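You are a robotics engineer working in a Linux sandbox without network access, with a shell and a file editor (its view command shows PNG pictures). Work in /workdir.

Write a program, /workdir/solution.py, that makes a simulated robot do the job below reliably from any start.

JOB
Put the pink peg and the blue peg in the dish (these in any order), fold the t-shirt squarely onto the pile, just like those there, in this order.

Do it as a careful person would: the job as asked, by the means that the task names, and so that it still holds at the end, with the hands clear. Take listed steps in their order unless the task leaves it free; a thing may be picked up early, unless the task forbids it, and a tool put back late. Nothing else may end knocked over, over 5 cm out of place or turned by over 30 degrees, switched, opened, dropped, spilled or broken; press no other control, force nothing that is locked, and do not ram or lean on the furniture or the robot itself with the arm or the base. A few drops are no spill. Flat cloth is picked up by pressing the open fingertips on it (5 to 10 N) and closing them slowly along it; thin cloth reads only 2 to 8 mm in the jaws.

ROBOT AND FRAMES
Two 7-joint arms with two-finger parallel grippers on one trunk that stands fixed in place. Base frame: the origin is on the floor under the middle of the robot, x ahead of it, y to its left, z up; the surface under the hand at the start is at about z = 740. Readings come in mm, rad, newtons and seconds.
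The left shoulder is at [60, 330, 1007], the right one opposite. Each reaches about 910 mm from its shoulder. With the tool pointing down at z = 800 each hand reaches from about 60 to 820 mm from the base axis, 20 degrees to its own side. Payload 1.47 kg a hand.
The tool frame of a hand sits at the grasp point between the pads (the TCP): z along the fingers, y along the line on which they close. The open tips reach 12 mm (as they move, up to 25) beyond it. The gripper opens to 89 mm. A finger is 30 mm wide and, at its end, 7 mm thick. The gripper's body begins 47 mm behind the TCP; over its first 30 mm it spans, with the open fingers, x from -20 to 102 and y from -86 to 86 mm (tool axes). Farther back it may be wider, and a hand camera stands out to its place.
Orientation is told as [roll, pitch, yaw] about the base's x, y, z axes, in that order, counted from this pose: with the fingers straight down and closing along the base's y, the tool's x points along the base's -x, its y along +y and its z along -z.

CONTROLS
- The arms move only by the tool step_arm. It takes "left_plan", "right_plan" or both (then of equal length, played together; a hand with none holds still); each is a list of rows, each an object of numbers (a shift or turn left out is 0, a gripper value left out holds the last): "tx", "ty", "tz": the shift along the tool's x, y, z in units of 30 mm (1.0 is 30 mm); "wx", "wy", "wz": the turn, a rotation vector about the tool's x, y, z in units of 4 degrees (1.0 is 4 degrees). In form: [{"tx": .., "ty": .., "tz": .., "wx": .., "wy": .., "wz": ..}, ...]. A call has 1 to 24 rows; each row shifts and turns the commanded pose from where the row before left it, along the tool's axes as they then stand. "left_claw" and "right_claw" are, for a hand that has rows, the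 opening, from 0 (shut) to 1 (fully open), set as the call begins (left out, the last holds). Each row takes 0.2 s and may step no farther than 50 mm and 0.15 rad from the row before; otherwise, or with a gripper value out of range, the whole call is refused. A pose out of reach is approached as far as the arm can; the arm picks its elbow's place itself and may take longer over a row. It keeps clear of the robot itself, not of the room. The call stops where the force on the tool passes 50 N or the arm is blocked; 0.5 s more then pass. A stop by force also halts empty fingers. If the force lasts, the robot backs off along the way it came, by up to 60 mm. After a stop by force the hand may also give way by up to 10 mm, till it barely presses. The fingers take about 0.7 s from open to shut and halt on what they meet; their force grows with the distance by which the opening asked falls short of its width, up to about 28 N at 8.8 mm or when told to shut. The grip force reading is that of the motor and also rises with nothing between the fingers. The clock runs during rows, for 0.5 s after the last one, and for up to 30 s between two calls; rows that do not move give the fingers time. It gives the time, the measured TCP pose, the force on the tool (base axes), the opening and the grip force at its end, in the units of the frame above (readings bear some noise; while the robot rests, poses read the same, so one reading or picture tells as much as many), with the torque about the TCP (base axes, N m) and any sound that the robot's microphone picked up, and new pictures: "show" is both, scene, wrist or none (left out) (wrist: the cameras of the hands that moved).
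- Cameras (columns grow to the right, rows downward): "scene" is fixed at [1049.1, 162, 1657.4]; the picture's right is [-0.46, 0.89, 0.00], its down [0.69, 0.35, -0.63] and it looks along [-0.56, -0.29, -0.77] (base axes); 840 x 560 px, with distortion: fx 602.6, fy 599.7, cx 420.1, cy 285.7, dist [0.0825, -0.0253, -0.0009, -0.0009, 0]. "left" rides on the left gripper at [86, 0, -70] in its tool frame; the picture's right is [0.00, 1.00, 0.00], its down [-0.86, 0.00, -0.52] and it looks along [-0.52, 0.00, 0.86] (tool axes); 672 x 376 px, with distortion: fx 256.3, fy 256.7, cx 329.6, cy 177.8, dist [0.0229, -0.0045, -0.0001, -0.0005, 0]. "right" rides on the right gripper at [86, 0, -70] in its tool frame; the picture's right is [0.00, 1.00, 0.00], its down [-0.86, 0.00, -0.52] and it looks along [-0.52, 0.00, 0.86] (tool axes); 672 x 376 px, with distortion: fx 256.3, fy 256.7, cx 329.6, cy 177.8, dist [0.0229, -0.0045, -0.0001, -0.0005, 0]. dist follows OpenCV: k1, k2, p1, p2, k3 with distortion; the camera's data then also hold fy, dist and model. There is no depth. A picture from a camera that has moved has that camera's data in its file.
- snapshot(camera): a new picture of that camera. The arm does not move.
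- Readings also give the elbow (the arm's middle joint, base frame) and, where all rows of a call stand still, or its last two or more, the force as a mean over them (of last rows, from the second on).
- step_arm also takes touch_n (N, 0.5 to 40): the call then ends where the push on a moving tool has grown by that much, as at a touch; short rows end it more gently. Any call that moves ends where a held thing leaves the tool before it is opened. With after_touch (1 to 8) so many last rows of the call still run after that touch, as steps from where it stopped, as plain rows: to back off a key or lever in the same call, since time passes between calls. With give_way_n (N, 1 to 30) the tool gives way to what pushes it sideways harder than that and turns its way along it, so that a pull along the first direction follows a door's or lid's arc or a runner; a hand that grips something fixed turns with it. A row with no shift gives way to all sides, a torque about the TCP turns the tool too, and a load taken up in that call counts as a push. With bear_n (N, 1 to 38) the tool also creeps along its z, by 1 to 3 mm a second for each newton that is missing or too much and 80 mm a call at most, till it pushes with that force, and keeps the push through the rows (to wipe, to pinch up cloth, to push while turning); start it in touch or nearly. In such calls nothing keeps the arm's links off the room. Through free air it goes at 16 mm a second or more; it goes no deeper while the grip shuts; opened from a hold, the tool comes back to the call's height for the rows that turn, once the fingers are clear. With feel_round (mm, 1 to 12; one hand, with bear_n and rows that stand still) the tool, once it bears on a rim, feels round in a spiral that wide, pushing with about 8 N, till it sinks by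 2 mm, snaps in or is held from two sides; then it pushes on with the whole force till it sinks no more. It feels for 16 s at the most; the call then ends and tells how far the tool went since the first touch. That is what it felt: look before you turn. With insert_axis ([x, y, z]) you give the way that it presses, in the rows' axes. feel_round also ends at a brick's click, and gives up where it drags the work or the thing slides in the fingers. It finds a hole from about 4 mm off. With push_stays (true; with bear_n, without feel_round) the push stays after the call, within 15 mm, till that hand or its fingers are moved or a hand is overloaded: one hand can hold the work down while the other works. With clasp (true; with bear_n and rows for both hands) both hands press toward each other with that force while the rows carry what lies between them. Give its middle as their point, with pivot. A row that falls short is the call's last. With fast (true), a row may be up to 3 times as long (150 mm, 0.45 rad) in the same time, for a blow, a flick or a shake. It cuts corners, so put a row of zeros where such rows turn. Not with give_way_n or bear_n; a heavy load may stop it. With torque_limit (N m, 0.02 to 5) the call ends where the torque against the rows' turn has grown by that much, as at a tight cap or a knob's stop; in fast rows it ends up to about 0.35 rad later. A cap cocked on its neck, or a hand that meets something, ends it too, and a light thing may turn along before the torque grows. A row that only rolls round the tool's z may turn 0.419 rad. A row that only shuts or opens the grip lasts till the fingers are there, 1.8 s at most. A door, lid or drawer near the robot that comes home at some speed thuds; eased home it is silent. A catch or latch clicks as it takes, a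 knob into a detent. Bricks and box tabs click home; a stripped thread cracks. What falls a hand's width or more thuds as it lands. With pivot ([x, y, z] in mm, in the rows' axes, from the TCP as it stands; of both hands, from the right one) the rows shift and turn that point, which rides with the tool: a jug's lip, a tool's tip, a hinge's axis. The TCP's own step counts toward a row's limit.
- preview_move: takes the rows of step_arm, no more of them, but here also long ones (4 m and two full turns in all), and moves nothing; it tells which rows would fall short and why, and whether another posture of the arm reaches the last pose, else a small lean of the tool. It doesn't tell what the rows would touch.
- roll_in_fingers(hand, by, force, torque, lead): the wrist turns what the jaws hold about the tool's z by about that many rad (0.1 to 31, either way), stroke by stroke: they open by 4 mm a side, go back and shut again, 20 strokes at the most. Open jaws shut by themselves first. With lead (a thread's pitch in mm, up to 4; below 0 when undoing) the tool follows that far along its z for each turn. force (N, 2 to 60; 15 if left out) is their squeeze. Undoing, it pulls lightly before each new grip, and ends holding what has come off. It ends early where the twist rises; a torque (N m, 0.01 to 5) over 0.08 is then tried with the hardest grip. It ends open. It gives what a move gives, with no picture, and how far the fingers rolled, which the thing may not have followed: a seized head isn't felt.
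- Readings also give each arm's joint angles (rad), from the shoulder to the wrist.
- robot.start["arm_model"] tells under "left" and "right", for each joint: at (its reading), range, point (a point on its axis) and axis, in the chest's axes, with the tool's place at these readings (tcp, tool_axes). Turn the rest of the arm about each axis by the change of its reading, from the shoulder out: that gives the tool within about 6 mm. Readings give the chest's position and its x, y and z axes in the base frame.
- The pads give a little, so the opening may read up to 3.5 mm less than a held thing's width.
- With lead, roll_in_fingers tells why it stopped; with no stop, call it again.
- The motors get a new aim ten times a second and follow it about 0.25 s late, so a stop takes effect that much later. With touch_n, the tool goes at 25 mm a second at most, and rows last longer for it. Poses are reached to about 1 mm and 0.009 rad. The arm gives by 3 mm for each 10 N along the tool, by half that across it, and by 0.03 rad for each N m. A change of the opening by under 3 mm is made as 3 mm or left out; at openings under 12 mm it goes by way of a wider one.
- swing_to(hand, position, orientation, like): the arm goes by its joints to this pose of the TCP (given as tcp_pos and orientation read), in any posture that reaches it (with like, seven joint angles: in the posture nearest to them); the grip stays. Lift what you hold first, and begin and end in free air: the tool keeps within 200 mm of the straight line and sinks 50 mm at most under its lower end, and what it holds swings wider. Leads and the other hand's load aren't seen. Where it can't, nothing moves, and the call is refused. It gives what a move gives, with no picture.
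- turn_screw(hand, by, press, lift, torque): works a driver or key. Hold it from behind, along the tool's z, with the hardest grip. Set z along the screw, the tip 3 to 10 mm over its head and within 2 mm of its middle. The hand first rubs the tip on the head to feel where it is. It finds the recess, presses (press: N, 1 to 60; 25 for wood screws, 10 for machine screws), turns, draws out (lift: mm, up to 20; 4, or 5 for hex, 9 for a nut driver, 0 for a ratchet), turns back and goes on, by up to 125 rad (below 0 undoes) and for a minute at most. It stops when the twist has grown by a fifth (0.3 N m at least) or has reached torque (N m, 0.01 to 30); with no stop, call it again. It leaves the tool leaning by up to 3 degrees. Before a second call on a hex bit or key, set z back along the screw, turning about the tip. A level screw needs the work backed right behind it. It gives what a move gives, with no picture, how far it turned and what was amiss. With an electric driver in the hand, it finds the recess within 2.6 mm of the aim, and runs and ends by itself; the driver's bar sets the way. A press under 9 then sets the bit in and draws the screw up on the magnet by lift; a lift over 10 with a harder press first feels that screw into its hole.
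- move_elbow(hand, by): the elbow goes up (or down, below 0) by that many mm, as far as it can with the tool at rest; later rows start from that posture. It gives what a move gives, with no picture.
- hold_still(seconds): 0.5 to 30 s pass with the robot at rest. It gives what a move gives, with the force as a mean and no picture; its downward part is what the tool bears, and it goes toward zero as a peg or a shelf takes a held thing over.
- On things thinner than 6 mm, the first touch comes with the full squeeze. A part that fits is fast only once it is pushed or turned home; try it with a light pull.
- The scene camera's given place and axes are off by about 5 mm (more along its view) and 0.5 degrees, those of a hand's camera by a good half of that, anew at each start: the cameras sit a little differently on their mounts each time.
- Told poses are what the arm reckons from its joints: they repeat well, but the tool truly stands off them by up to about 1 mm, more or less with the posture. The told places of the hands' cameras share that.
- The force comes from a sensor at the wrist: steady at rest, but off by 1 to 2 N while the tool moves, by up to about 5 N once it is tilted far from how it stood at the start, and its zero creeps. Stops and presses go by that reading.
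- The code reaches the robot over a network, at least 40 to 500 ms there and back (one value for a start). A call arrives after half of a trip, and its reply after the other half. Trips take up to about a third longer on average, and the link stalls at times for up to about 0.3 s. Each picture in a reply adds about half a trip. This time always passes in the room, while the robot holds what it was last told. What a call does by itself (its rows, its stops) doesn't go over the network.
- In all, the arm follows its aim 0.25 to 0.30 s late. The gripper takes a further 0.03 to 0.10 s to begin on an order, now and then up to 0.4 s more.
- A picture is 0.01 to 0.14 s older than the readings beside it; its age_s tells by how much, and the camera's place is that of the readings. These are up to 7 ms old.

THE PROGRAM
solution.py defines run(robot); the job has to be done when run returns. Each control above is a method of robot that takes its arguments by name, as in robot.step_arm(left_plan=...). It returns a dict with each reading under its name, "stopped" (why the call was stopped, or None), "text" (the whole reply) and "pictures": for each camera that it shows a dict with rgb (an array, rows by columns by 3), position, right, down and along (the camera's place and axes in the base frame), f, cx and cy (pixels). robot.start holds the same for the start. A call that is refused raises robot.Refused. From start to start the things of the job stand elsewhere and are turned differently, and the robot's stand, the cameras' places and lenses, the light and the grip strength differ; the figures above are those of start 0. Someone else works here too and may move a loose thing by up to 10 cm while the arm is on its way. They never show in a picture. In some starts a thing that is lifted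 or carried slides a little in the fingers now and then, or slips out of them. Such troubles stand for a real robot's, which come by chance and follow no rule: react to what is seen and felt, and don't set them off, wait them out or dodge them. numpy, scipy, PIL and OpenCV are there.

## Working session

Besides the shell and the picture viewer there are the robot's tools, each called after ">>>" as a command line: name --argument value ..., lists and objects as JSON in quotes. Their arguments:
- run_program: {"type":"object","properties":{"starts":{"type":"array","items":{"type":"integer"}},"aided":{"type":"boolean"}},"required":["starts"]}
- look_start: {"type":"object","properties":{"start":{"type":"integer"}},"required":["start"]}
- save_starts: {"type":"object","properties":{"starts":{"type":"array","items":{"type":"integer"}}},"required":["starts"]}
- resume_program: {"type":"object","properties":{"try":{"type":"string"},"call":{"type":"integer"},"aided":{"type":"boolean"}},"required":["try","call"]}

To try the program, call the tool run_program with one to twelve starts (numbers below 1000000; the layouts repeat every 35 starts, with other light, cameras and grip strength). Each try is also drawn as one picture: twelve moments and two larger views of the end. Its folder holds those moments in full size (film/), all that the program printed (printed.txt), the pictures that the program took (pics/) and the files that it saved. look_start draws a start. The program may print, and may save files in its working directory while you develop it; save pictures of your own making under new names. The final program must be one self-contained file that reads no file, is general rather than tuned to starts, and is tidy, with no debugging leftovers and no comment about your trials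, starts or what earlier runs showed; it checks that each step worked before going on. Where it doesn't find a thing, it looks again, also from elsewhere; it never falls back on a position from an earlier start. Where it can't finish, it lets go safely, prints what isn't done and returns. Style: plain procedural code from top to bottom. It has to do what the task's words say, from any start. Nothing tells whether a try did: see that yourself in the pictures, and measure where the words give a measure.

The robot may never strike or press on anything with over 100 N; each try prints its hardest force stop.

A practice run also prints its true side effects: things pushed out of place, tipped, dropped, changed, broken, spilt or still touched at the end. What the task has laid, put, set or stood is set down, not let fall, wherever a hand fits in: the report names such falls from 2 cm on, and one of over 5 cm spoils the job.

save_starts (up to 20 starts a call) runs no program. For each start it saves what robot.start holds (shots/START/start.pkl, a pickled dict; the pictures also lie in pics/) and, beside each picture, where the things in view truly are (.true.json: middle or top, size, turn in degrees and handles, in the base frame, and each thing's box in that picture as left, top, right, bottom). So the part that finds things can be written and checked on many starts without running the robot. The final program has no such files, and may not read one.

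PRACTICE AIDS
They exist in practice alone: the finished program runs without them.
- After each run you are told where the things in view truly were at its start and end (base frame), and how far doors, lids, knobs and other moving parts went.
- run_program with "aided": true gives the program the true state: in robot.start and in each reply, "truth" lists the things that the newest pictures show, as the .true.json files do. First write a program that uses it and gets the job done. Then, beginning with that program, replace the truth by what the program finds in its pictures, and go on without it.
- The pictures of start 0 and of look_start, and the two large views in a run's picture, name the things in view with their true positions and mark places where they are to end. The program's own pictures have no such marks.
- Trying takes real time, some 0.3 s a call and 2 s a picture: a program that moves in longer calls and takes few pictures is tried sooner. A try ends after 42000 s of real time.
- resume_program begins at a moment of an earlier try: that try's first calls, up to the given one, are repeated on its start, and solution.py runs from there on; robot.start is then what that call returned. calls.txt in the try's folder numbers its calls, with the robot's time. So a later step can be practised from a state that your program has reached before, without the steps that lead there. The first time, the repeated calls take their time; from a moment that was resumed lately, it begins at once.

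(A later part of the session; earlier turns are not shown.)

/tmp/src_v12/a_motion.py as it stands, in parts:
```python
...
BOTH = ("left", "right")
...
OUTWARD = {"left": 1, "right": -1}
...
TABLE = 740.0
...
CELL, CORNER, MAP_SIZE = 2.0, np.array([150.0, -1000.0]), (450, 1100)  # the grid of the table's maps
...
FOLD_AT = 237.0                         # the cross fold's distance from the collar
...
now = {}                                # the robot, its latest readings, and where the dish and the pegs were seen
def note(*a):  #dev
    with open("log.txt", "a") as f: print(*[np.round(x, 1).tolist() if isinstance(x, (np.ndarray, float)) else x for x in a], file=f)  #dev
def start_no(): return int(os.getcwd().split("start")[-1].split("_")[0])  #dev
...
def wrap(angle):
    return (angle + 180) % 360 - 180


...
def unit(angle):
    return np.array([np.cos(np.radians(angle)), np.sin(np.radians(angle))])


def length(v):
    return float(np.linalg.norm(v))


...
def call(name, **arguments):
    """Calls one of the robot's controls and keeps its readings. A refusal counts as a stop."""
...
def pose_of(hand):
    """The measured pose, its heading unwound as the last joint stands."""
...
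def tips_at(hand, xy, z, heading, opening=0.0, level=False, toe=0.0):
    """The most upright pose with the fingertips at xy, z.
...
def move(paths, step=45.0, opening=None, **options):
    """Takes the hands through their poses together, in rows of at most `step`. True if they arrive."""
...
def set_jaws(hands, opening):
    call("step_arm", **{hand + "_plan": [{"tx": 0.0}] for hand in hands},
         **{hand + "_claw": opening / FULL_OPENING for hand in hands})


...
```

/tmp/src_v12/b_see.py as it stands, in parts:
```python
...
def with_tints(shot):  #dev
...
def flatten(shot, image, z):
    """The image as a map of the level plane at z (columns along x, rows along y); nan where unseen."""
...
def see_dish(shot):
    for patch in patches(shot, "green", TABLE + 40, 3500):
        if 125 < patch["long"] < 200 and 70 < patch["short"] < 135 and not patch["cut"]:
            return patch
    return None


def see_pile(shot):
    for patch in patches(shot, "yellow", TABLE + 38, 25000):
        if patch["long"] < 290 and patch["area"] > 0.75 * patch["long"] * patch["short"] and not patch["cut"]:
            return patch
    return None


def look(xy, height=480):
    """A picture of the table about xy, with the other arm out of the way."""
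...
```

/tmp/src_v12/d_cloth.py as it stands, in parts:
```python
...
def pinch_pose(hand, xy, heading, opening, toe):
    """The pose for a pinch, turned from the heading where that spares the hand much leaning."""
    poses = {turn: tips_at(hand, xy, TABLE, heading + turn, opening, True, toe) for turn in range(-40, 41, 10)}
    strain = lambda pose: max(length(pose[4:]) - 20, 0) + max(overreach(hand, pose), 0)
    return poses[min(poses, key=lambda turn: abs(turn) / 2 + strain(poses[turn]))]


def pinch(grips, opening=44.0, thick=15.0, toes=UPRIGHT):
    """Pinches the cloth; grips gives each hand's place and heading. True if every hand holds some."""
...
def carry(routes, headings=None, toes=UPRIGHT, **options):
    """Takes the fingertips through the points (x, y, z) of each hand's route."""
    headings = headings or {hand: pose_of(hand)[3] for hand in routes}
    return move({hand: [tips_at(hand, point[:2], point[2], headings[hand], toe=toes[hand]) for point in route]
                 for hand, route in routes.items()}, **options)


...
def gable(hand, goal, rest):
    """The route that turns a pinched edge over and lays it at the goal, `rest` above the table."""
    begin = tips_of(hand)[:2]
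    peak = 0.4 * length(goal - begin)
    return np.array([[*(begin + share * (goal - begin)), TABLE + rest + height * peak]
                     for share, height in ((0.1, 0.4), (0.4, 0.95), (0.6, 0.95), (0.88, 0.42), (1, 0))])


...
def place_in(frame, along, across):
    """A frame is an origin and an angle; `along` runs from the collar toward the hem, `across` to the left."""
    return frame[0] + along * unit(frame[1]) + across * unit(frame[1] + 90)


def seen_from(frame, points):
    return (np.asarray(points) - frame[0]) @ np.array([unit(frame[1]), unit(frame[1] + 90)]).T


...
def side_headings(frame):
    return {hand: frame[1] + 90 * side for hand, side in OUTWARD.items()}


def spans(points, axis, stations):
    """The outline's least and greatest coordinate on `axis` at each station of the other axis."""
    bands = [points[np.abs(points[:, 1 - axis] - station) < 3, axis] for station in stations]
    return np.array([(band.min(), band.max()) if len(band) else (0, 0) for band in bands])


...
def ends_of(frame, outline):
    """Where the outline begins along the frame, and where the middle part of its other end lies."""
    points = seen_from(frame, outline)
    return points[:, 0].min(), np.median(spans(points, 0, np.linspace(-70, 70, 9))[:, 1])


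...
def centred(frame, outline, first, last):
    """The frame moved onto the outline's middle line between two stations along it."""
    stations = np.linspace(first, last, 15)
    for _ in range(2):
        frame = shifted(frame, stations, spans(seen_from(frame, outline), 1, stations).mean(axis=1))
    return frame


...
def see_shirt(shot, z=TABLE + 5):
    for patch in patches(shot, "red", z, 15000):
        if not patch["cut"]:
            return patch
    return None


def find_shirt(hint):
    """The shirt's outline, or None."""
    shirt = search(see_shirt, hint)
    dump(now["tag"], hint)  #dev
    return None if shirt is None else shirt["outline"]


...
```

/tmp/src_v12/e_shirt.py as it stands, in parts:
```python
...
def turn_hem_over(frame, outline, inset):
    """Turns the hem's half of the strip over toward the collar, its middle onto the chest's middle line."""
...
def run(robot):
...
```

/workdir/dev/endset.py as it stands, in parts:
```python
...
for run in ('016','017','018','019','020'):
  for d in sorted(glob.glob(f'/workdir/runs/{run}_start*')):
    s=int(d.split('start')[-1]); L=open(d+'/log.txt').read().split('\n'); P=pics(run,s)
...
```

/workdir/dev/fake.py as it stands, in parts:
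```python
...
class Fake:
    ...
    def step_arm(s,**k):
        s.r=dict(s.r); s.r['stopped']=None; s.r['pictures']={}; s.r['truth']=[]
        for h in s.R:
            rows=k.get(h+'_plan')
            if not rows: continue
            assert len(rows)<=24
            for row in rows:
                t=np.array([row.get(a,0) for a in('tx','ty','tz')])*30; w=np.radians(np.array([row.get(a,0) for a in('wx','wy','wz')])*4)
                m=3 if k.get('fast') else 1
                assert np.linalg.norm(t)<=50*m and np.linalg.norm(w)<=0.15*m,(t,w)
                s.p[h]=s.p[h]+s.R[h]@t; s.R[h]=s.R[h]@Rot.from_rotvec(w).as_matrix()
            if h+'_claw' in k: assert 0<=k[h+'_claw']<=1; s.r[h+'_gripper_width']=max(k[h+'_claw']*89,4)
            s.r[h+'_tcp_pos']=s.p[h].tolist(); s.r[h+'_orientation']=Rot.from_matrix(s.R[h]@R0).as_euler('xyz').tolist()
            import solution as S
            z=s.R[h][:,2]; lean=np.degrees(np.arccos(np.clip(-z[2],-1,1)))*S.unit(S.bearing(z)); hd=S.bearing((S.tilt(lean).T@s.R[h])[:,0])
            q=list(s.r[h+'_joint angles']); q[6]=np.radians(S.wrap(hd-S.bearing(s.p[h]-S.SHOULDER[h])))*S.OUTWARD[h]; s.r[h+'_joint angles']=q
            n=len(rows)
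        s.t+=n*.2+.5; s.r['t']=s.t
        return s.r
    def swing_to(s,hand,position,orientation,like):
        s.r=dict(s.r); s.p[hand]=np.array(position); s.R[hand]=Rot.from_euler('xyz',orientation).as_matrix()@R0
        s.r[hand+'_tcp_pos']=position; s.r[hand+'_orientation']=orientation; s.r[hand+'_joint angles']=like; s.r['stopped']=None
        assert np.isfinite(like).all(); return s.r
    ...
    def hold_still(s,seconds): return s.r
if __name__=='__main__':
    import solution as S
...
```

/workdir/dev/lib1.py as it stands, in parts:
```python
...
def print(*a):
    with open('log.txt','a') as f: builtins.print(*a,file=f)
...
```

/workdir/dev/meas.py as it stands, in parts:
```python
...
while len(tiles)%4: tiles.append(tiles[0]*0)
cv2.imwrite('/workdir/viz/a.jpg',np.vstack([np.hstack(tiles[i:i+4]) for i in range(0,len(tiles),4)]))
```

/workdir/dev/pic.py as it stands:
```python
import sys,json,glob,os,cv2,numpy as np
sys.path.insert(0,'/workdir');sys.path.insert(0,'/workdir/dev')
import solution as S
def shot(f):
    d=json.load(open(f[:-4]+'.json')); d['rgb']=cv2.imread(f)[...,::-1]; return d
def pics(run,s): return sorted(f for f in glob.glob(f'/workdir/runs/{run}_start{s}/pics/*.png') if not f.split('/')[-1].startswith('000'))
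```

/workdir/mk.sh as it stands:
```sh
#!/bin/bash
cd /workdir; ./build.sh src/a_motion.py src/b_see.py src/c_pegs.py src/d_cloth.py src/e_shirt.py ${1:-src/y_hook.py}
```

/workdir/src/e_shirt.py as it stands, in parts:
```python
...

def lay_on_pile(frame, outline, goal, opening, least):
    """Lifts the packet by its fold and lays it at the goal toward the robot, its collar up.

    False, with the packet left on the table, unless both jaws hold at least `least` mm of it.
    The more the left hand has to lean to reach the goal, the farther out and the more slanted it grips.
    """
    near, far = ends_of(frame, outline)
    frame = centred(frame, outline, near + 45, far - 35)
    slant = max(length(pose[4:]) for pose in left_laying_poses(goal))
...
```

```bash
cd /workdir && ./mk.sh && cat > dev/rep2.py <<'EOF'
# rep2.py run starts : replays the shirt part of a stripped try on its own pictures, kinematically, with the dev build's log
import sys,inspect;sys.path.insert(0,'/workdir/dev')
from pic import *
import fake
def replay(run,s):
    P=pics(run,s); os.makedirs(f'/tmp/fake_start{s}',exist_ok=True);os.chdir(f'/tmp/fake_start{s}');open('log.txt','w')
    # first picture of the shirt part: the last one taken from 480 before the first one that shows the pile from 400
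    sh=[shot(f) for f in P]
    k=next(i for i,c in enumerate(sh) if abs(c['position'][2]-1220-103)<200 and S.see_pile(S.with_tints(dict(c))) is not None and i>3 and abs(c['position'][1]-S.see_pile(S.with_tints(dict(c)))['middle'][1])<250)
    for back in (1,2,3):
        if S.see_dish(S.with_tints(dict(sh[k-back]))) is not None: break
    seq=sh[k-back:]; names=P[k-back:]
    class Fk(fake.Fake):
        def snapshot(s_,camera):
            if camera=='scene' and 'lay_on_pile' in [x.function for x in inspect.stack()]: return {'pictures':{camera:s_.start['pictures']['scene']}}
            if not seq: raise StopIteration
            c=seq.pop(0); n=names.pop(0).split('/')[-1]
            if camera not in n: S.note('MISMATCH',camera,n)
            return {'pictures':{camera:c}}
    S.put_peg_in_dish=lambda *a:True
    S.now.clear()
    try: S.run(Fk(s%35))
    except StopIteration: S.note('OUT OF PICTURES')
    return open('log.txt').read().split('\n')
if __name__=='__main__':
    for s in sys.argv[2:]:
        L=replay(sys.argv[1],int(s)); print('==',s)
        for l in L:
            if l.split(' ')[0] in os.environ.get('T','STRIP PACKET END MISMATCH OUT FRAME').split(): print(l[:230])
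EOF
python dev/rep2.py 032 1392 1389 1388; grep -A12 STRIP /tmp/fake_start1389/log.txt | head -14;  grep -A12 STRIP /tmp/fake_start1392/log.txt | head -14
```

```text
built
Not done with the t-shirt: laying it squarely on the pile failed.
== 1392
FRAME 6.4 [450.0, 80.0] 0
FRAME 15.4 [480.0, 80.0] 0
STRIP [486.3, 74.8] 0.8 -215.1 225.5 102.1 -73.7 [215.0, 215.1]
PACKET [486.4, 62.9] -2.0 218.6 [200.3, 192.2, 188.2, 184.3, 176.2] PILE [345.1, -296.1] -5.9 [349.0, -295.0, 771.0] -97.0 slant 20.0
END [-121.9, -112.0] [109.9, 80.1] [-94, -98, -102, -106, -108, -110, -110, -106] [78, 76, 78, 78, 78, 78, 78, 74] 851.0 [349.0, -295.0, 771.0] -97.0
END [-127.1, -96.2] [107.8, 93.8] [-88, -90, -94, -96, -94, -94, -94, -88] [84, 86, 90, 90, 92, 92, 92, 88] 851.0 [349.0, -295.0, 771.0] -97.0
Not done with the t-shirt: folding it in half failed.
== 1389
FRAME 2.0 [440.0, 20.0] 0
FRAME 97.3 [500.0, -10.0] 25
STRIP [522.2, -29.0] 28.2 -217.4 225.8 85.7 -87.6 [221.9, 211.2]
STRIP [522.3, -29.1] 27.9 -217.3 225.7 86.9 -86.2 [214.6, 204.4]
STRIP [522.1, -28.9] 28.1 -217.4 225.7 85.7 -87.0 [206.7, 196.3]
== 1388
FRAME 32.4 [460.0, 30.0] -15
FRAME 325.0 [540.0, -10.0] 15
STRIP [543.6, -8.1] 21.0 -210.7 224.3 78.9 -95.7 [220.3, 209.8]
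PACKET [545.1, -12.1] 17.7 216.7 [188.5, 201.8, 197.3, 192.2, 182.8] PILE [346.2, -318.0] -4.4 [353.0, -319.0, 771.0] -96.0 slant 22.5
END [-124.4, -94.5] [95.7, 94.6] [-88, -92, -91, -89, -92, -92, -91, -91] [88, 85, 87, 90, 92, 94, 93, 90] 851.0 [353.0, -319.0, 771.0] -96.0
STRIP [522.2, -29.0] 28.2 -217.4 225.8 85.7 -87.6 [221.9, 211.2]
#112 swin t=89.4 real=0  
#113 swin t=89.4 real=0  
#114 step t=90.9 real=0 l [688, 132, 789, 118, 0, 0] F[0.0, 0.0, 0.0] w44.0 r [731, 16, 791, -22, 21, -8] F[0.0, 0.0, 0.0] w44.0  
#115 step t=92.8 real=0 l [688, 132, 758, 118, 0, 0] F[0.0, 0.0, 0.0] w44.0  
#116 step t=94.7 real=0 r [731, 16, 760, -22, 21, -8] F[0.0, 0.0, 0.0] w44.0  
#117 step t=95.4 real=0 l [688, 132, 756, 118, 0, 0] F[0.0, 0.0, 0.0] w44.0 r [731, 16, 758, -22, 21, -8] F[0.0, 0.0, 0.0] w44.0  
#118 step t=96.1 real=0 l [688, 132, 756, 118, 0, 0] F[0.0, 0.0, 0.0] w4 r [731, 16, 758, -22, 21, -8] F[0.0, 0.0, 0.0] w4  
#119 step t=100.4 real=0 l [331, -58, 779, 115, 0, 0] F[0.0, 0.0, 0.0] w4 r [401, -167, 779, -22, 0, 0] F[0.0, 0.0, 0.0] w4  
#120 step t=101.1 real=0 l [331, -58, 779, 115, 0, 0] F[0.0, 0.0, 0.0] w34.0 r [401, -167, 779, -22, 0, 0] F[0.0, 0.0, 0.0] w34.0  
#121 step t=102.6 real=0 l [308, -70, 898, 115, 0, 0] F[0.0, 0.0, 0.0] w34.0 r [378, -179, 898, -22, 0, 0] F[0.0, 0.0, 0.0] w34.0  
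#122 swin t=102.6 real=0  
#123 swin t=102.6 real=0  
--
STRIP [486.3, 74.8] 0.8 -215.1 225.5 102.1 -73.7 [215.0, 215.1]
#101 swin t=80.2 real=0  
#102 swin t=80.2 real=0  
#103 step t=81.7 real=0 l [700, 157, 789, 91, 0, 0] F[0.0, 0.0, 0.0] w44.0 r [702, 19, 791, -89, 0, 20] F[0.0, 0.0, 0.0] w44.0  
#104 step t=83.6 real=0 l [700, 157, 758, 91, 0, 0] F[0.0, 0.0, 0.0] w44.0  
#105 step t=85.5 real=0 r [702, 19, 760, -89, 0, 20] F[0.0, 0.0, 0.0] w44.0  
#106 step t=86.2 real=0 l [700, 157, 756, 91, 0, 0] F[0.0, 0.0, 0.0] w44.0 r [702, 19, 758, -89, 0, 20] F[0.0, 0.0, 0.0] w44.0  
#107 step t=86.9 real=0 l [700, 157, 756, 91, 0, 0] F[0.0, 0.0, 0.0] w4 r [702, 19, 758, -89, 0, 20] F[0.0, 0.0, 0.0] w4  
#108 step t=91.0 real=0 l [314, 137, 779, 91, 0, 0] F[0.0, 0.0, 0.0] w4 r [316, 7, 779, -89, 0, 0] F[0.0, 0.0, 0.0] w4  
#109 step t=91.7 real=0 l [314, 137, 779, 91, 0, 0] F[0.0, 0.0, 0.0] w34.0 r [316, 7, 779, -89, 0, 0] F[0.0, 0.0, 0.0] w34.0  
#110 step t=93.2 real=0 l [288, 137, 898, 91, 0, 0] F[0.0, 0.0, 0.0] w34.0 r [290, 7, 898, -89, 0, 0] F[0.0, 0.0, 0.0] w34.0  
#111 swin t=93.2 real=0  
#112 swin t=93.2 real=0  
```

```bash
cd /workdir && cat > src/z_half.py <<'EOF'
def shots(tag, cams=("scene", "left", "right")):
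    for c in cams:
        cv2.imwrite(f"y_{tag}_{c}.png", call("snapshot", camera=c)["pictures"][c]["rgb"][..., ::-1])

def dev_hook(robot):
    now["tag"] = "strip"
    shot = with_tints(dict(list(robot.start["pictures"].values())[0])); now["shot"] = shot
    outline = see_shirt(shot)["outline"]
    frame = {1392: (np.array([486.3, 74.8]), 0.8), 1389: (np.array([522.2, -29.0]), 28.2)}[start_no()]
    global carry, let_go
    carry0, let_go0 = carry, let_go
    def let_go1(hands, *a, **k):
        shots("down")
        let_go0(hands, *a, **k)
        shots("off")
    let_go = let_go1
    turn_hem_over(frame, outline, 10)
    now["tag"] = "fold"
    find_shirt(place_in(frame, -80, 0))
    return True
EOF
./mk.sh src/z_half.py && echo ok
```

```text
built
ok
```

>>> resume_program --try "032_start1392" --call 139

```text
start 1392: the program ran to its end; ended at 254 s after 20 calls; force stops 0; side effects: none; picture: runs/035_start1392/film.png
truly, at the start (base frame, mm): pink peg middle [310.0, 332.0, 754.0], turned -44.0 degrees; line dish top [511.0, 389.0, 744.0], turned -93.0 degrees; blue peg middle [359.0, 382.0, 754.0], turned -44.0 degrees; red t-shirt middle [633.0, -376.0, 772.0], its own corners (two of the hem, then the upper outer ends) [[554.0, -377.0, 741.0], [627.0, -372.0, 741.0], [679.0, -476.0, 741.0], [582.0, -297.0, 741.0]], the middle of its top edge [716.0, -402.0, 745.0], 20% lying open; folded yellow t-shirt middle [349.0, -295.0, 771.0], turned -97.0 degrees; folded blue t-shirt middle [359.0, -298.0, 750.0], turned -99.0 degrees; wooden mat middle [334.0, 357.0, 743.0], turned -44.0 degrees; dish middle [511.0, 389.0, 760.0], turned -93.0 degrees
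truly, at the end (base frame, mm): pink peg middle [485.0, 394.0, 752.0], turned 88.0 degrees; line dish top [505.0, 389.0, 744.0], turned -92.0 degrees; blue peg middle [514.0, 392.0, 752.0], turned 88.0 degrees; red t-shirt middle [398.0, 53.0, 753.0], its own corners (two of the hem, then the upper outer ends) [[277.0, 74.0, 742.0], [281.0, 5.0, 742.0], [409.0, 2.0, 750.0], [420.0, 59.0, 756.0]], the middle of its top edge [302.0, 69.0, 742.0], 28% lying open
```

```bash
cd /workdir; cat > dev/half.py <<'EOF'
import cv2,numpy as np,glob,sys
rows=[]
for r in sys.argv[1:]:
    d=glob.glob(f'/workdir/runs/{r}_*')[0]
    print(*[l[:200] for l in open(d+'/log.txt') if 'PIC' not in l and 'swin' not in l],sep='',end='')
    t=[]
    for f in sorted(glob.glob(d+'/y_*_left.png')+glob.glob(d+'/y_*_right.png')):
        im=cv2.resize(cv2.imread(f)[:,146:526],(300,300)); cv2.putText(im,r+f.split('/')[-1][1:-4],(2,12),0,.45,(0,0,0),1); t.append(im)
    for f in sorted(glob.glob(d+'/x_*.png')):
        im=cv2.imread(f); t.append(cv2.resize(im[130:280,75:225],(300,300),interpolation=cv2.INTER_CUBIC))
    rows.append(np.hstack(t))
w=max(r.shape[1] for r in rows)
cv2.imwrite('/workdir/viz/a.jpg',np.vstack([np.pad(r,((0,0),(0,w-r.shape[1]),(0,0))) for r in rows]))
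EOF
python dev/half.py 035
```

```text
STRIP [486.3, 74.8] 0.8 -215.1 225.5 102.3 -73.5 [214.9, 215.1]
#3 step t=232.5 real=3 l [699, 157, 788, 91, 0, 0] F[0.2, 0.4, -0.8] w43.7 r [703, 18, 791, -89, 0, 20] F[0.4, -0.5, -0.2] w43.7  
#4 step t=234.5 real=20 l [701, 157, 769, 91, 0, 0] F[0.4, 0.2, 0.6] w43.7 stopped in row 7 (left hand): the force on the tool changed by as much as was asked; the commanded p 
#5 step t=236.5 real=30 r [703, 18, 771, -89, 0, 20] F[0.3, -0.3, 1.6] w43.7 stopped in row 7 (right hand): the force on the tool changed by as much as was asked; the commanded  
#6 step t=237.3 real=11 l [701, 157, 768, 91, 0, 0] F[0.8, 0.1, 2.0] w43.7 r [703, 18, 770, -89, 0, 20] F[0.1, -0.4, 3.2] w43.7  
#7 step t=238.5 real=19 l [701, 156, 769, 91, 0, 0] F[-0.5, -0.2, 3.4] w3.6 r [703, 19, 771, -89, 0, 20] F[-0.5, -0.7, 5.0] w4.4  
#8 step t=242.7 real=65 l [314, 138, 778, 91, 0, 0] F[0.7, -0.2, 1.0] w3.6 r [316, 7, 780, -89, 0, 0] F[0.5, 0.0, 2.2] w4.4  
#12 step t=244.2 real=19 l [314, 138, 777, 91, 0, 0] F[0.2, -0.1, 0.2] w33.6 r [316, 7, 778, -89, 0, 0] F[0.0, -0.4, 0.6] w33.6  
#13 step t=246.0 real=21 l [288, 137, 896, 91, 0, 0] F[0.7, 0.1, -0.3] w33.6 r [289, 6, 898, -89, 0, 0] F[0.2, -0.4, 0.0] w33.6  
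#19 step t=253.4 real=2 l [341, 74, 1220, 0, 31, 0] F[0.5, 0.4, -0.7] w88.8  
LOOK fold 1
```

View /workdir/viz/a.jpg

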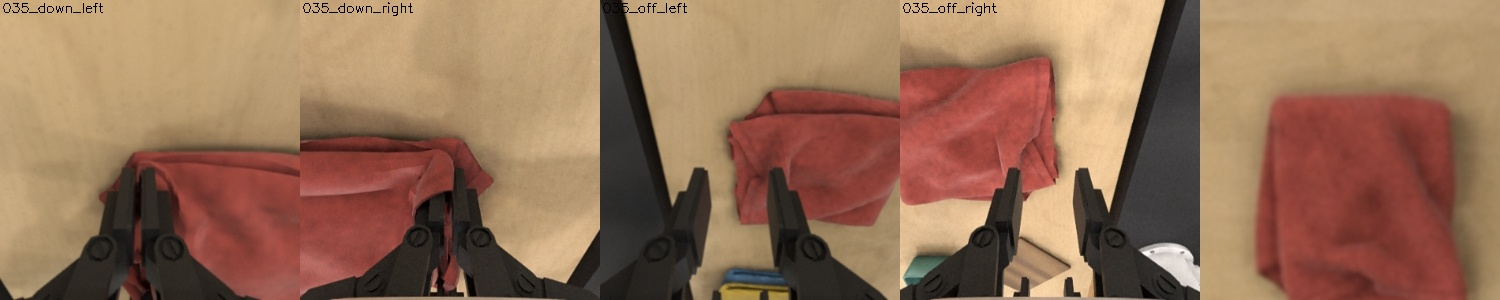

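```bash
cd /workdir && python - <<'EOF'
import cv2,numpy as np
rows=[]
for r,tags in (('033_start1392',('down',)),('035_start1392',('down','off'))):
  for tag in tags:
    t=[]
    for c in ('left','right'):
        im=cv2.imread(f'runs/{r}/y_{tag}_{c}.png'); im=im[150:376,150:520] if tag=='down' else im[60:286,150:520]
        t.append(cv2.resize(im,None,fx=1.7,fy=1.7,interpolation=cv2.INTER_CUBIC))
    im=cv2.imread(f'runs/{r}/y_{tag}_scene.png')[250:400,330:540]; t.append(cv2.resize(im,(538,t[0].shape[0]),interpolation=cv2.INTER_CUBIC))
    rows.append(np.hstack(t))
cv2.imwrite('viz/a.jpg',np.vstack(rows))
EOF
```

```text
(no output)
```

View /workdir/viz/a.jpg

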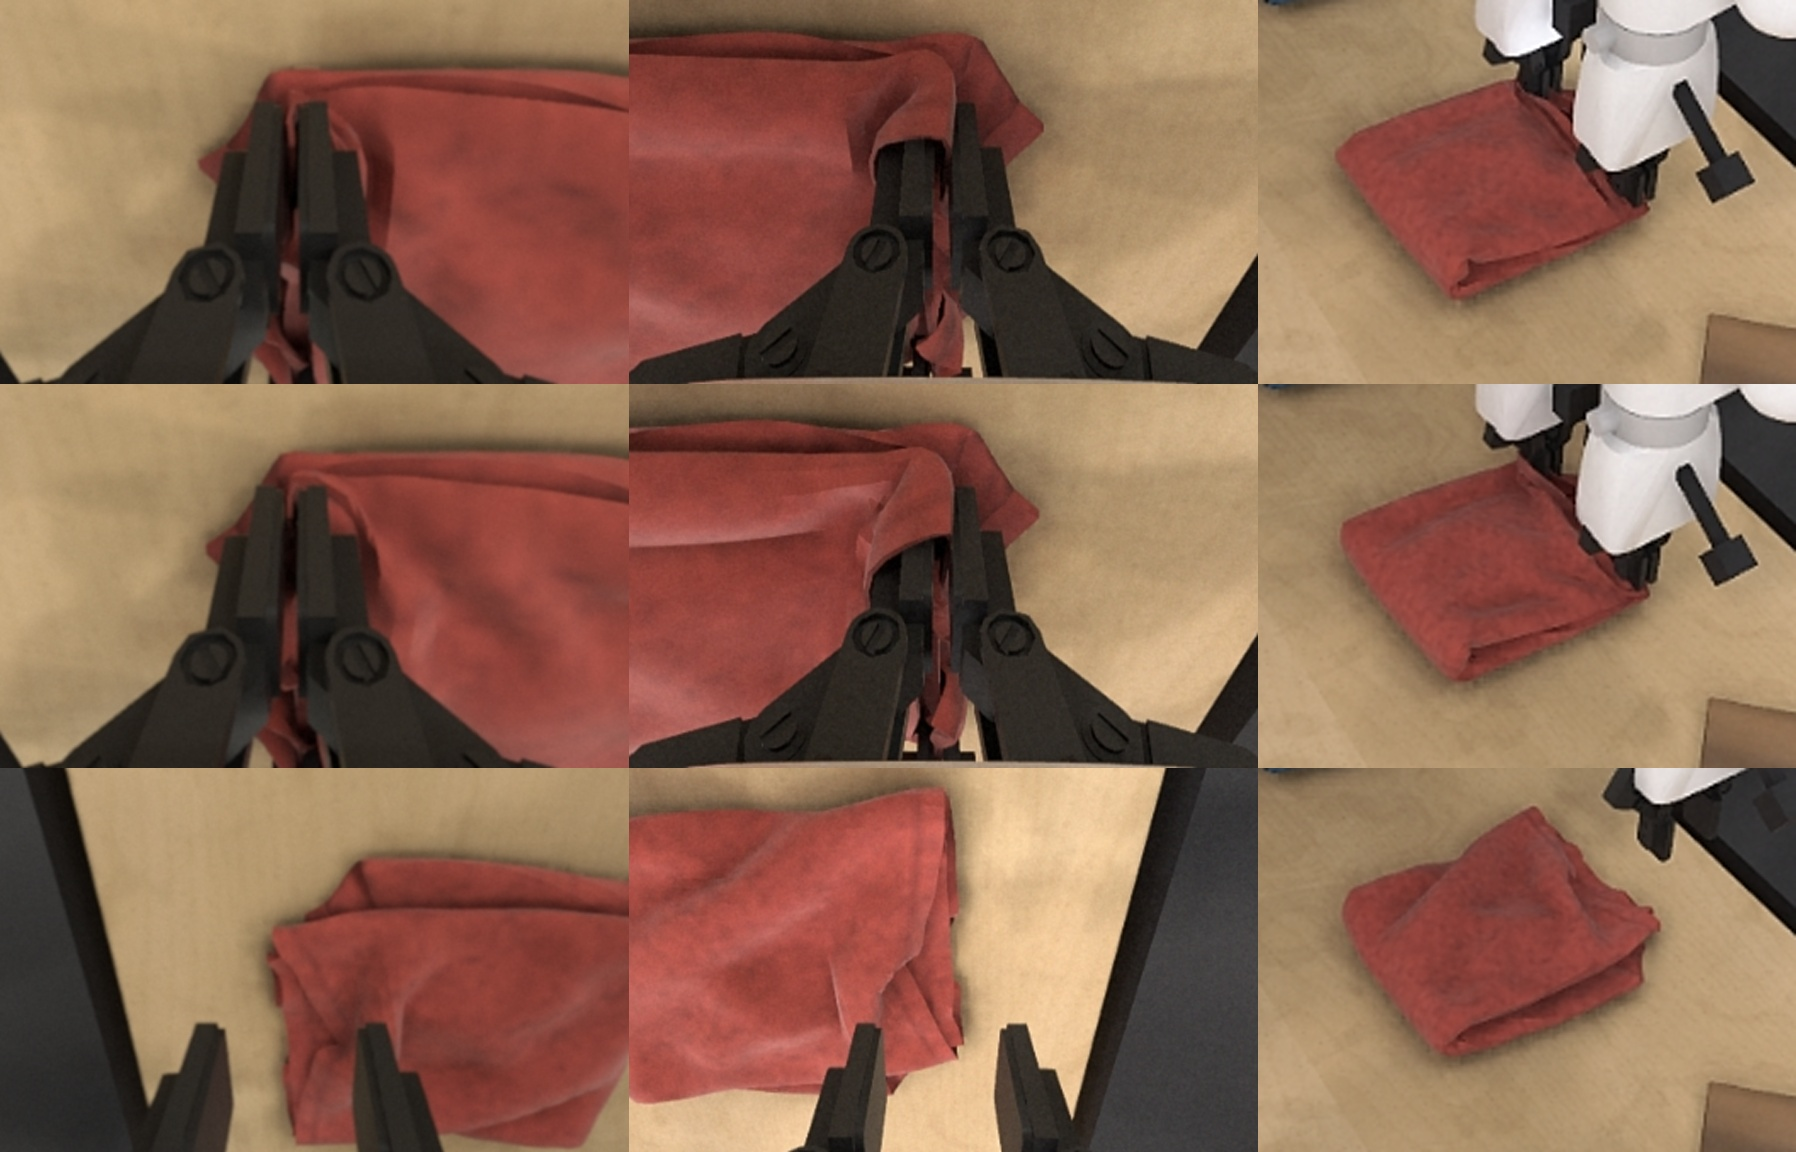

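```bash
cd /workdir && ./mk.sh && cat > dev/halfstat.py <<'EOF'
# halfstat.py runs : strip and packet pictures of each try, in the strip's frame
import sys;sys.path.insert(0,'/workdir/dev')
from pic import *
def rect(c,frame,z=755,k=1.0,a=(60,-270),w=135):
    al,ac=np.meshgrid(np.arange(a[0],a[1],-1/k),np.arange(w,-w,-1/k),indexing='ij')
    xy=frame[0]+al[...,None]*S.unit(frame[1])+ac[...,None]*S.unit(frame[1]+90)
    Pp=np.dstack([xy,al*0+z])-c['position']
    u,v,dd=(Pp@np.array(c[x]) for x in ('right','down','along')); u/=dd; v/=dd; r2=u*u+v*v; k1,k2=c['dist'][:2]; rad=1+r2*(k1+r2*k2)
    return cv2.remap(np.ascontiguousarray(c['rgb']),(c['cx']+c['f']*u*rad).astype('f4'),(c['cy']+c['fy']*v*rad).astype('f4'),cv2.INTER_CUBIC)[...,::-1].copy()
def pair(run,s):
    P=pics(run,s); last=None
    for f in P[15:]:
        c=S.with_tints(shot(f))
        if c['position'][2]<1200 or 'scene' in f: continue
        p=S.see_shirt(c)
        if p is None or np.hypot(*(p['middle']-np.array(c['position'][:2])))>260: continue
        if p['long']>400 and p['short']<235: last=c,p
        elif last and p['long']<300: return last,(c,p)
if __name__=='__main__':
  tiles=[]
  for run in sys.argv[1:]:
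    for d in sorted(glob.glob(f'/workdir/runs/{run}_start*')):
        s=d.split('start')[-1]; r=pair(run,s)
        if not r: continue
        (c0,p0),(c1,p1)=r
        fr=S.centred((p0['middle'],S.wrap(2*p0['axis'])/2),p0['outline'],-170,20); collar,hem=S.ends_of(fr,p0['outline'])
        fr=S.place_in(fr,collar+220,0),fr[1]; hem-=collar+220
        a=S.seen_from(fr,p0['outline']); b=S.seen_from(fr,p1['outline'])
        hr,hl=np.median(S.spans(a,1,[hem-15,hem-25,hem-35]),axis=0)
        half=np.clip((hl-hr)/2-22,58,65)
        lean=[]
        for h,sd in S.OUTWARD.items():
            q=S.pinch_pose(h,S.place_in(fr,hem-10,(hl+hr)/2+sd*half),fr[1]+90*sd,44,0); lean+=[round(S.wrap(q[3]-fr[1]-90*sd)),round(S.length(q[4:]))]
        e0=S.spans(a,1,[-160]); e1=S.spans(b,1,[-160]); n=b[b[:,0]<-150]
        print(run,s,'ang %3.0f hem %4.0f %4.0f'%(fr[1],hl,hr),'turn/lean',lean,'| near %4.0f far %3.0f'%(b[:,0].min()+220,b[:,0].max()),'left %3.0f right %3.0f'%(n[:,1].max()-e0[0,1],-(n[:,1].min()-e0[0,0])))
        im=rect(c1,fr,k=.6); cv2.putText(im,s,(2,12),0,.45,(0,0,0),1); tiles.append(im)
  while len(tiles)%12: tiles.append(tiles[0]*0)
  cv2.imwrite('/workdir/viz/a.jpg',np.vstack([np.hstack(tiles[i:i+12]) for i in range(0,len(tiles),12)]))
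EOF
rm -f viz/a.jpg; python dev/halfstat.py 019 020 027 031 032
```

```text
built
019 1015 ang   1 hem   83  -79 turn/lean [0, 0, 0, 2] | near   26 far  20 left   4 right  -6
019 1023 ang -27 hem   83  -84 turn/lean [0, 0, 0, 22] | near   24 far  23 left   4 right  -5
019 1032 ang   0 hem   90  -74 turn/lean [0, 12, 0, 0] | near   22 far  20 left   6 right  -2
019 1048 ang  15 hem   95  -78 turn/lean [0, 0, -40, 25] | near    1 far  11 left   7 right   3
019 1053 ang   1 hem   87  -81 turn/lean [0, 20, 0, 0] | near   17 far  16 left   6 right   4
019 1059 ang  24 hem   82  -81 turn/lean [0, 10, 20, 22] | near    4 far  11 left   4 right  -6
019 1060 ang   1 hem   85  -85 turn/lean [0, 10, 0, 0] | near    9 far   7 left  -4 right   0
019 1064 ang  12 hem   96  -81 turn/lean [0, 18, 0, 0] | near   16 far  20 left   7 right  -1
019 1075 ang -13 hem  107  -81 turn/lean [0, 0, 0, 15] | near   16 far  16 left   7 right  12
019 1077 ang   0 hem   89  -81 turn/lean [0, 0, 0, 18] | near   24 far  16 left   0 right  -2
019 1080 ang -13 hem   75  -95 turn/lean [0, 13, 0, 0] | near   18 far  21 left   6 right  -7
019 1081 ang -27 hem  100  -77 turn/lean [0, 0, 0, 35] | near   18 far  22 left   6 right  -6
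020 1089 ang  -0 hem   87  -79 turn/lean [0, 0, 0, 12] | near   22 far  18 left   6 right  -6
020 1092 ang  -7 hem   85  -90 turn/lean [0, 0, 0, 10] | near   22 far  18 left   1 right   1
020 1098 ang  14 hem   78  -79 turn/lean [0, 8, -40, 35] | near   15 far   8 left   2 right   3
020 1105 ang   0 hem   81  -89 turn/lean [0, 0, 0, 7] | near   16 far  14 left  10 right  -8
020 1122 ang  -5 hem   87  -88 turn/lean [10, 22, 0, 0] | near   11 far  11 left   7 right  -5
020 1125 ang  -5 hem  108  -79 turn/lean [0, 0, 0, 2] | near   15 far  17 left  22 right   7
020 1132 ang  -9 hem   82  -85 turn/lean [0, 10, 0, 0] | near   23 far  24 left  -1 right  -0
020 1136 ang  22 hem   87  -85 turn/lean [0, 0, -40, 30] | near   -1 far   6 left  -0 right   5
020 1139 ang   5 hem   87  -83 turn/lean [10, 22, 0, 0] | near   20 far  14 left   5 right  -8
020 1144 ang  25 hem   93  -90 turn/lean [0, 0, -40, 22] | near    2 far  16 left  -0 right   4
020 1146 ang -19 hem   90  -72 turn/lean [0, 0, 0, 18] | near   21 far  18 left  10 right  -8
020 1152 ang -17 hem   95  -70 turn/lean [30, 22, 0, 0] | near    3 far   9 left  11 right   2
027 1226 ang   5 hem   76  -83 turn/lean [0, 0, 0, 5] | near   20 far  21 left  -0 right   1
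027 1228 ang  -0 hem   89  -73 turn/lean [0, 20, 0, 0] | near   20 far  14 left   2 right  -4
027 1231 ang -16 hem   93 -102 turn/lean [0, 0, 0, 15] | near   15 far  16 left   5 right  11
027 1234 ang  -5 hem   95  -70 turn/lean [20, 20, 0, 0] | near   21 far  18 left   3 right   1
027 1235 ang   4 hem   82  -87 turn/lean [0, 5, 0, 0] | near    2 far  11 left  -0 right   6
027 1239 ang  14 hem   79  -80 turn/lean [0, 20, 0, 0] | near   16 far   9 left  -1 right  -2
027 1242 ang  -0 hem   91  -83 turn/lean [0, 10, 0, 0] | near    6 far  12 left   0 right   4
027 1244 ang   4 hem   85  -77 turn/lean [10, 25, 0, 0] | near   14 far  16 left   5 right  -8
027 1247 ang  -5 hem   85  -82 turn/lean [10, 18, 0, 0] | near   16 far  13 left   5 right   0
027 1250 ang -14 hem   91  -84 turn/lean [0, 0, 0, 12] | near   25 far  24 left   1 right   5
027 1254 ang -23 hem  101  -85 turn/lean [0, 0, 0, 32] | near   13 far  17 left  13 right   5
027 1259 ang  -9 hem   88  -82 turn/lean [0, 0, 0, 20] | near   16 far  15 left   5 right   1
031 1295 ang  -0 hem   91  -75 turn/lean [0, 0, 0, 2] | near   20 far  14 left   4 right  -6
031 1297 ang  -6 hem   96  -71 turn/lean [10, 25, 0, 0] | near    2 far   8 left   3 right   1
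031 1299 ang  -2 hem   85  -82 turn/lean [0, 0, 0, 7] | near   23 far  18 left   4 right  -6
031 1300 ang  -5 hem   99  -72 turn/lean [0, 0, 0, 8] | near   19 far  20 left   1 right   3
031 1302 ang -11 hem   92  -72 turn/lean [0, 0, 0, 8] | near   22 far  15 left   2 right  -4
031 1303 ang -27 hem   86  -82 turn/lean [0, 0, 0, 22] | near   17 far  17 left   5 right  -4
031 1307 ang  -5 hem   91  -77 turn/lean [0, 0, 0, 7] | near   20 far  15 left   6 right  -1
031 1309 ang  14 hem   93  -71 turn/lean [0, 18, 0, 0] | near   19 far  14 left   3 right  -5
031 1315 ang  -4 hem   82  -87 turn/lean [0, 0, 0, 8] | near   11 far  12 left  12 right  -5
031 1321 ang -17 hem   84  -81 turn/lean [0, 0, 0, 18] | near   18 far  16 left  -6 right   7
031 1326 ang -24 hem   87  -72 turn/lean [0, 0, 0, 38] | near   20 far  16 left  -0 right  -7
031 1328 ang  18 hem   82  -80 turn/lean [0, 0, -40, 32] | near  -19 far  11 left   5 right   8
032 1376 ang  -2 hem   88  -76 turn/lean [0, 2, 0, 0] | near   25 far  20 left   0 right   2
032 1378 ang   6 hem   90  -83 turn/lean [0, 8, -20, 27] | near   16 far  18 left   1 right   9
032 1380 ang  -4 hem   92  -76 turn/lean [0, 0, 0, 0] | near   16 far  13 left   3 right   5
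032 1381 ang  25 hem   89  -82 turn/lean [0, 0, -40, 32] | near  -12 far   2 left   4 right   8
032 1383 ang  -4 hem   78  -82 turn/lean [0, 20, 0, 0] | near   20 far  11 left   5 right  -6
032 1386 ang -16 hem   93  -73 turn/lean [10, 18, 0, 0] | near   19 far  13 left   5 right  -8
032 1388 ang  21 hem   79  -95 turn/lean [0, 0, -40, 32] | near   -5 far   1 left  10 right   2
032 1392 ang   1 hem  103  -73 turn/lean [0, 0, 0, 20] | near    3 far   1 left   4 right  24
032 1393 ang  -1 hem   95  -81 turn/lean [0, 0, 0, 8] | near   19 far  16 left   0 right  10
032 1395 ang -17 hem   86  -76 turn/lean [10, 23, 0, 0] | near   23 far  15 left  -5 right   7
032 1397 ang -14 hem   80  -80 turn/lean [20, 23, 0, 0] | near    1 far   3 left   7 right  -2
```

View /workdir/viz/a.jpg

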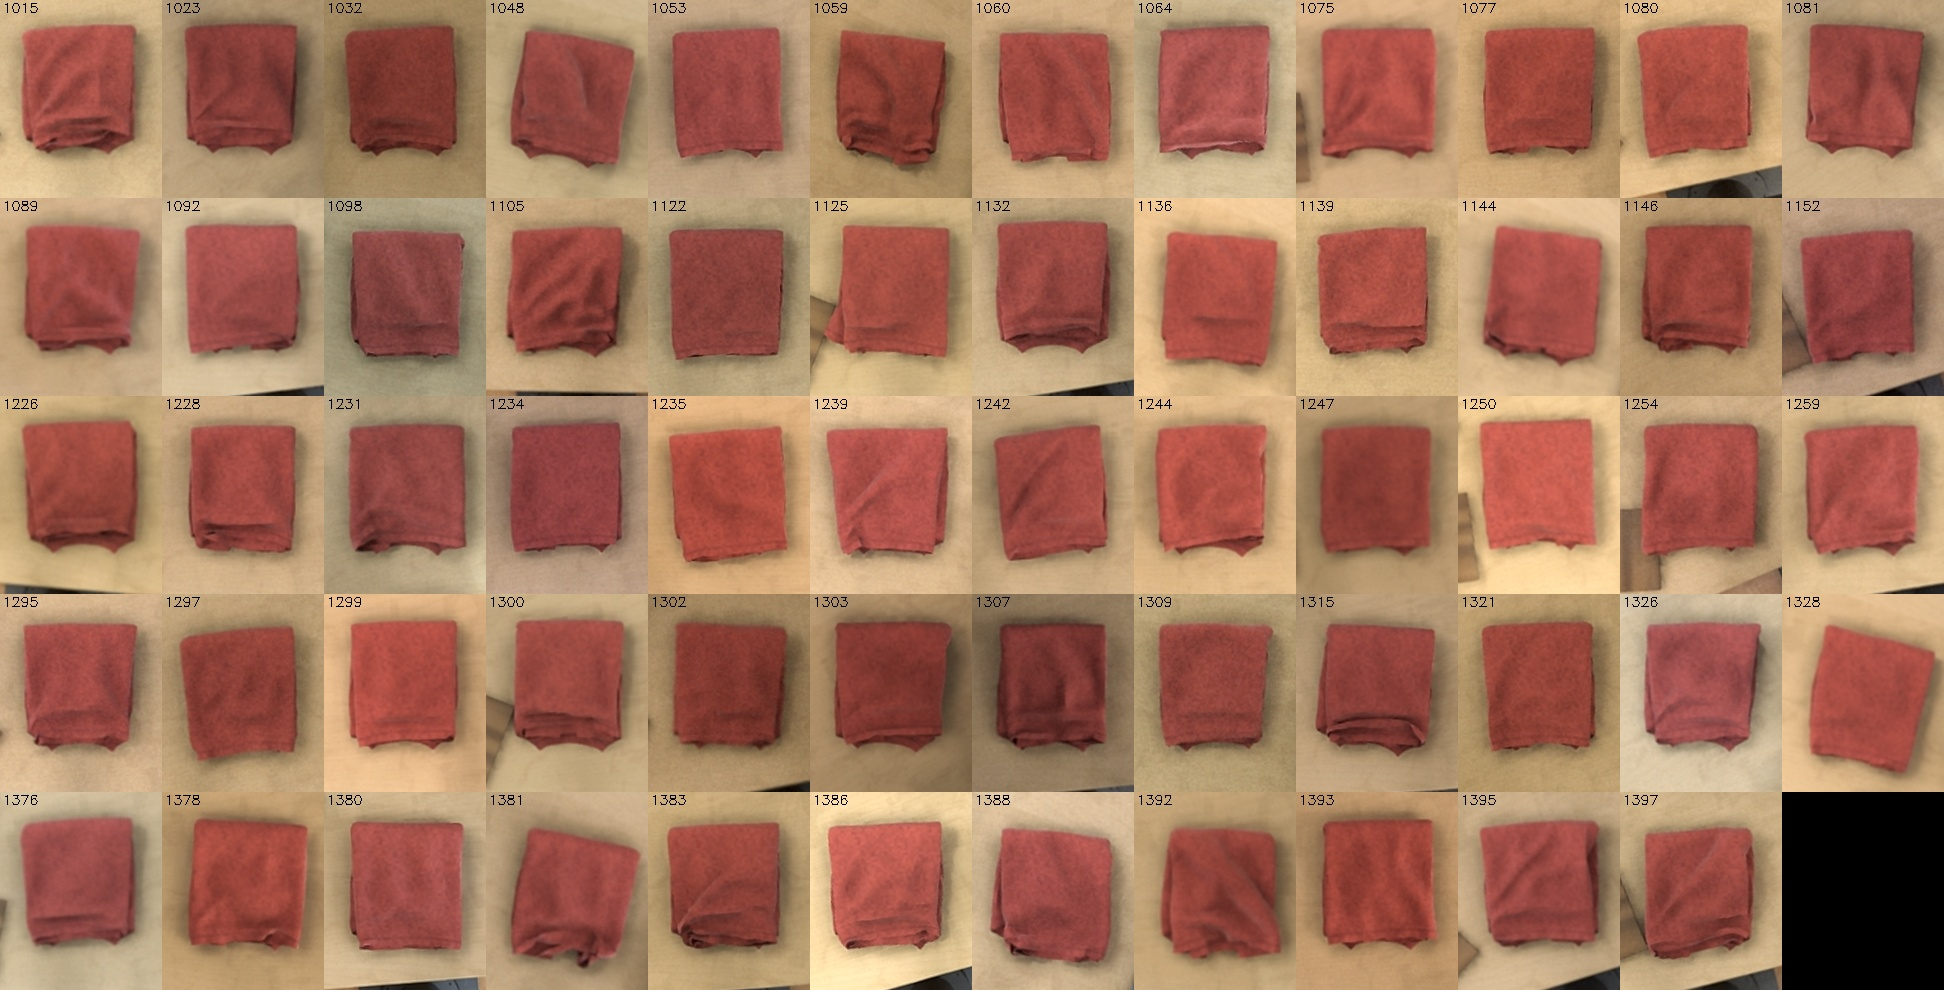

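```bash
cd /workdir && cat > src/z_half.py <<'EOF'
def shots(tag, cams=("left", "right")):
    for c in cams:
        cv2.imwrite(f"y_{tag}_{c}.png", call("snapshot", camera=c)["pictures"][c]["rgb"][..., ::-1])

def variant():
    lines = open("/workdir/queue.txt").read().strip().split("\n")
    open("/workdir/queue.txt", "w").write("\n".join(lines[1:]))
    note("VARIANT", lines[0])
    return eval("dict(%s)" % lines[0])

def dev_hook(robot):
    now["tag"] = "strip"
    v = variant()
    shot = with_tints(dict(list(robot.start["pictures"].values())[0])); now["shot"] = shot
    outline = see_shirt(shot)["outline"]
    frame = {1392: (np.array([486.3, 74.8]), 0.8), 1389: (np.array([522.2, -29.0]), 28.2)}[start_no()]
    collar, hem = ends_of(frame, outline)
    right, left = np.median(spans(seen_from(frame, outline), 1, [hem - 15, hem - 25, hem - 35]), axis=0)
    half = np.clip((left - right) / 2 - v.get("side", 22), 58, v.get("most", 65))
    places = [(left + right) / 2 + side * half for side in (1, -1)]
    edges = spans(seen_from(frame, outline), 0, places)[:, 1] - v.get("inset", 10)
    turns = v.get("turns", (0, 0))
    global pinch_pose
    pinch_pose = lambda hand, xy, heading, opening, toe: tips_at(hand, xy, TABLE, heading + turns[hand == "right"], opening, True, toe)
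    toes = dict(zip(BOTH, v.get("toes", (0, 0))))
    if pinch({hand: (place_in(frame, edge, across), frame[1] + 90 * OUTWARD[hand])
              for hand, edge, across in zip(BOTH, edges, places)}, v.get("open", 44), thick=25, toes=toes):
        carry({hand: gable(hand, place_in(frame, 2 * (collar + FOLD_AT) - edge, OUTWARD[hand] * half), v.get("rest", 15))
               for hand, edge in zip(BOTH, edges)}, side_headings(frame) if v.get("square") else None, toes=dict(zip(BOTH, v.get("land", (0, 0)))), step=35)
    shots("a")
    set_jaws(BOTH, v.get("release", 34))
    base = {hand: pose_of(hand) for hand in BOTH}
    for k, leg in enumerate(v["path"]):
        move({hand: [base[hand] + [*(-on * unit(frame[1]) + out * OUTWARD[hand] * unit(frame[1] + 90)), up, 0, 0, 0] for on, out, up in leg] for hand in BOTH}, step=v.get("step", 40))
        if k < len(v["path"]) - 1: shots("b%d" % k)
    now["tag"] = "fold"
    shot = look(place_in(frame, -80, 0))
    al, ac = np.meshgrid(np.arange(50, -250, -1.), np.arange(150, -150, -1.), indexing="ij")
    xy = frame[0] + al[..., None] * unit(frame[1]) + ac[..., None] * unit(frame[1] + 90)
    cells = ((xy - CORNER) / CELL).astype("f4")
    im = cv2.remap(np.nan_to_num(flatten(shot, shot["rgb"].astype("f4"), 755)), cells[..., 0], cells[..., 1], cv2.INTER_CUBIC)
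    cv2.imwrite("z.png", np.clip(im, 0, 255).astype("u1")[..., ::-1])
    return True
EOF
./mk.sh src/z_half.py; cat > queue.txt <<'EOF'
path=[[(45,0,6)],[(55,0,40),(55,0,115)]]
release=60,path=[[(0,0,8),(60,0,10)],[(70,0,40),(70,0,115)]]
side=14,most=75,path=[[(20,0,3),(26,0,44)],[(26,0,119)]]
EOF
cat > dev/half.py <<'EOF'
import cv2,numpy as np,glob,sys
rows=[]
for r in sys.argv[1:]:
    d=glob.glob(f'/workdir/runs/{r}_*')[0]
    L=open(d+'/log.txt').read().split('\n')
    print(r,L[0],*[l[:130] for l in L if 'REFUSED' in l or 'SHORT' in l],'|',*[' '.join(x for x in l.split() if x[0]=='w') for l in L if ' step ' in l and 'PIC' not in l and l.count(' w')==2][2:4])
    t=[]
    for f in sorted(glob.glob(d+'/y_*_left.png')+glob.glob(d+'/y_*_right.png')):
        im=cv2.resize(cv2.imread(f)[106:,195:465],(260,260)); cv2.putText(im,r+f.split('/')[-1][1:-4],(2,12),0,.45,(0,0,0),1); t.append(im)
    t.append(cv2.resize(cv2.imread(d+'/z.png'),(260,260)))
    rows.append(np.hstack(t))
w=max(r.shape[1] for r in rows)
cv2.imwrite('/workdir/viz/a.jpg',np.vstack([np.pad(r,((0,0),(0,w-r.shape[1]),(0,0))) for r in rows]))
EOF
```

```text
built
```

>>> resume_program --try "032_start1392" --call 139

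```text
start 1392: the program ran to its end; ended at 253 s after 19 calls; force stops 0; side effects: none; picture: runs/036_start1392/film.png
truly, at the start (base frame, mm): pink peg middle [310.0, 332.0, 754.0], turned -44.0 degrees; line dish top [511.0, 389.0, 744.0], turned -93.0 degrees; blue peg middle [359.0, 382.0, 754.0], turned -44.0 degrees; red t-shirt middle [633.0, -376.0, 772.0], its own corners (two of the hem, then the upper outer ends) [[554.0, -377.0, 741.0], [627.0, -372.0, 741.0], [679.0, -476.0, 741.0], [582.0, -297.0, 741.0]], the middle of its top edge [716.0, -402.0, 745.0], 20% lying open; folded yellow t-shirt middle [349.0, -295.0, 771.0], turned -97.0 degrees; folded blue t-shirt middle [359.0, -298.0, 750.0], turned -99.0 degrees; wooden mat middle [334.0, 357.0, 743.0], turned -44.0 degrees; dish middle [511.0, 389.0, 760.0], turned -93.0 degrees
truly, at the end (base frame, mm): pink peg middle [485.0, 394.0, 752.0], turned 88.0 degrees; line dish top [505.0, 389.0, 744.0], turned -92.0 degrees; blue peg middle [514.0, 392.0, 752.0], turned 88.0 degrees; red t-shirt middle [378.0, 48.0, 755.0], its own corners (two of the hem, then the upper outer ends) [[271.0, 101.0, 742.0], [244.0, 8.0, 742.0], [385.0, -5.0, 749.0], [402.0, 52.0, 757.0]], the middle of its top edge [287.0, 74.0, 743.0], 27% lying open
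```

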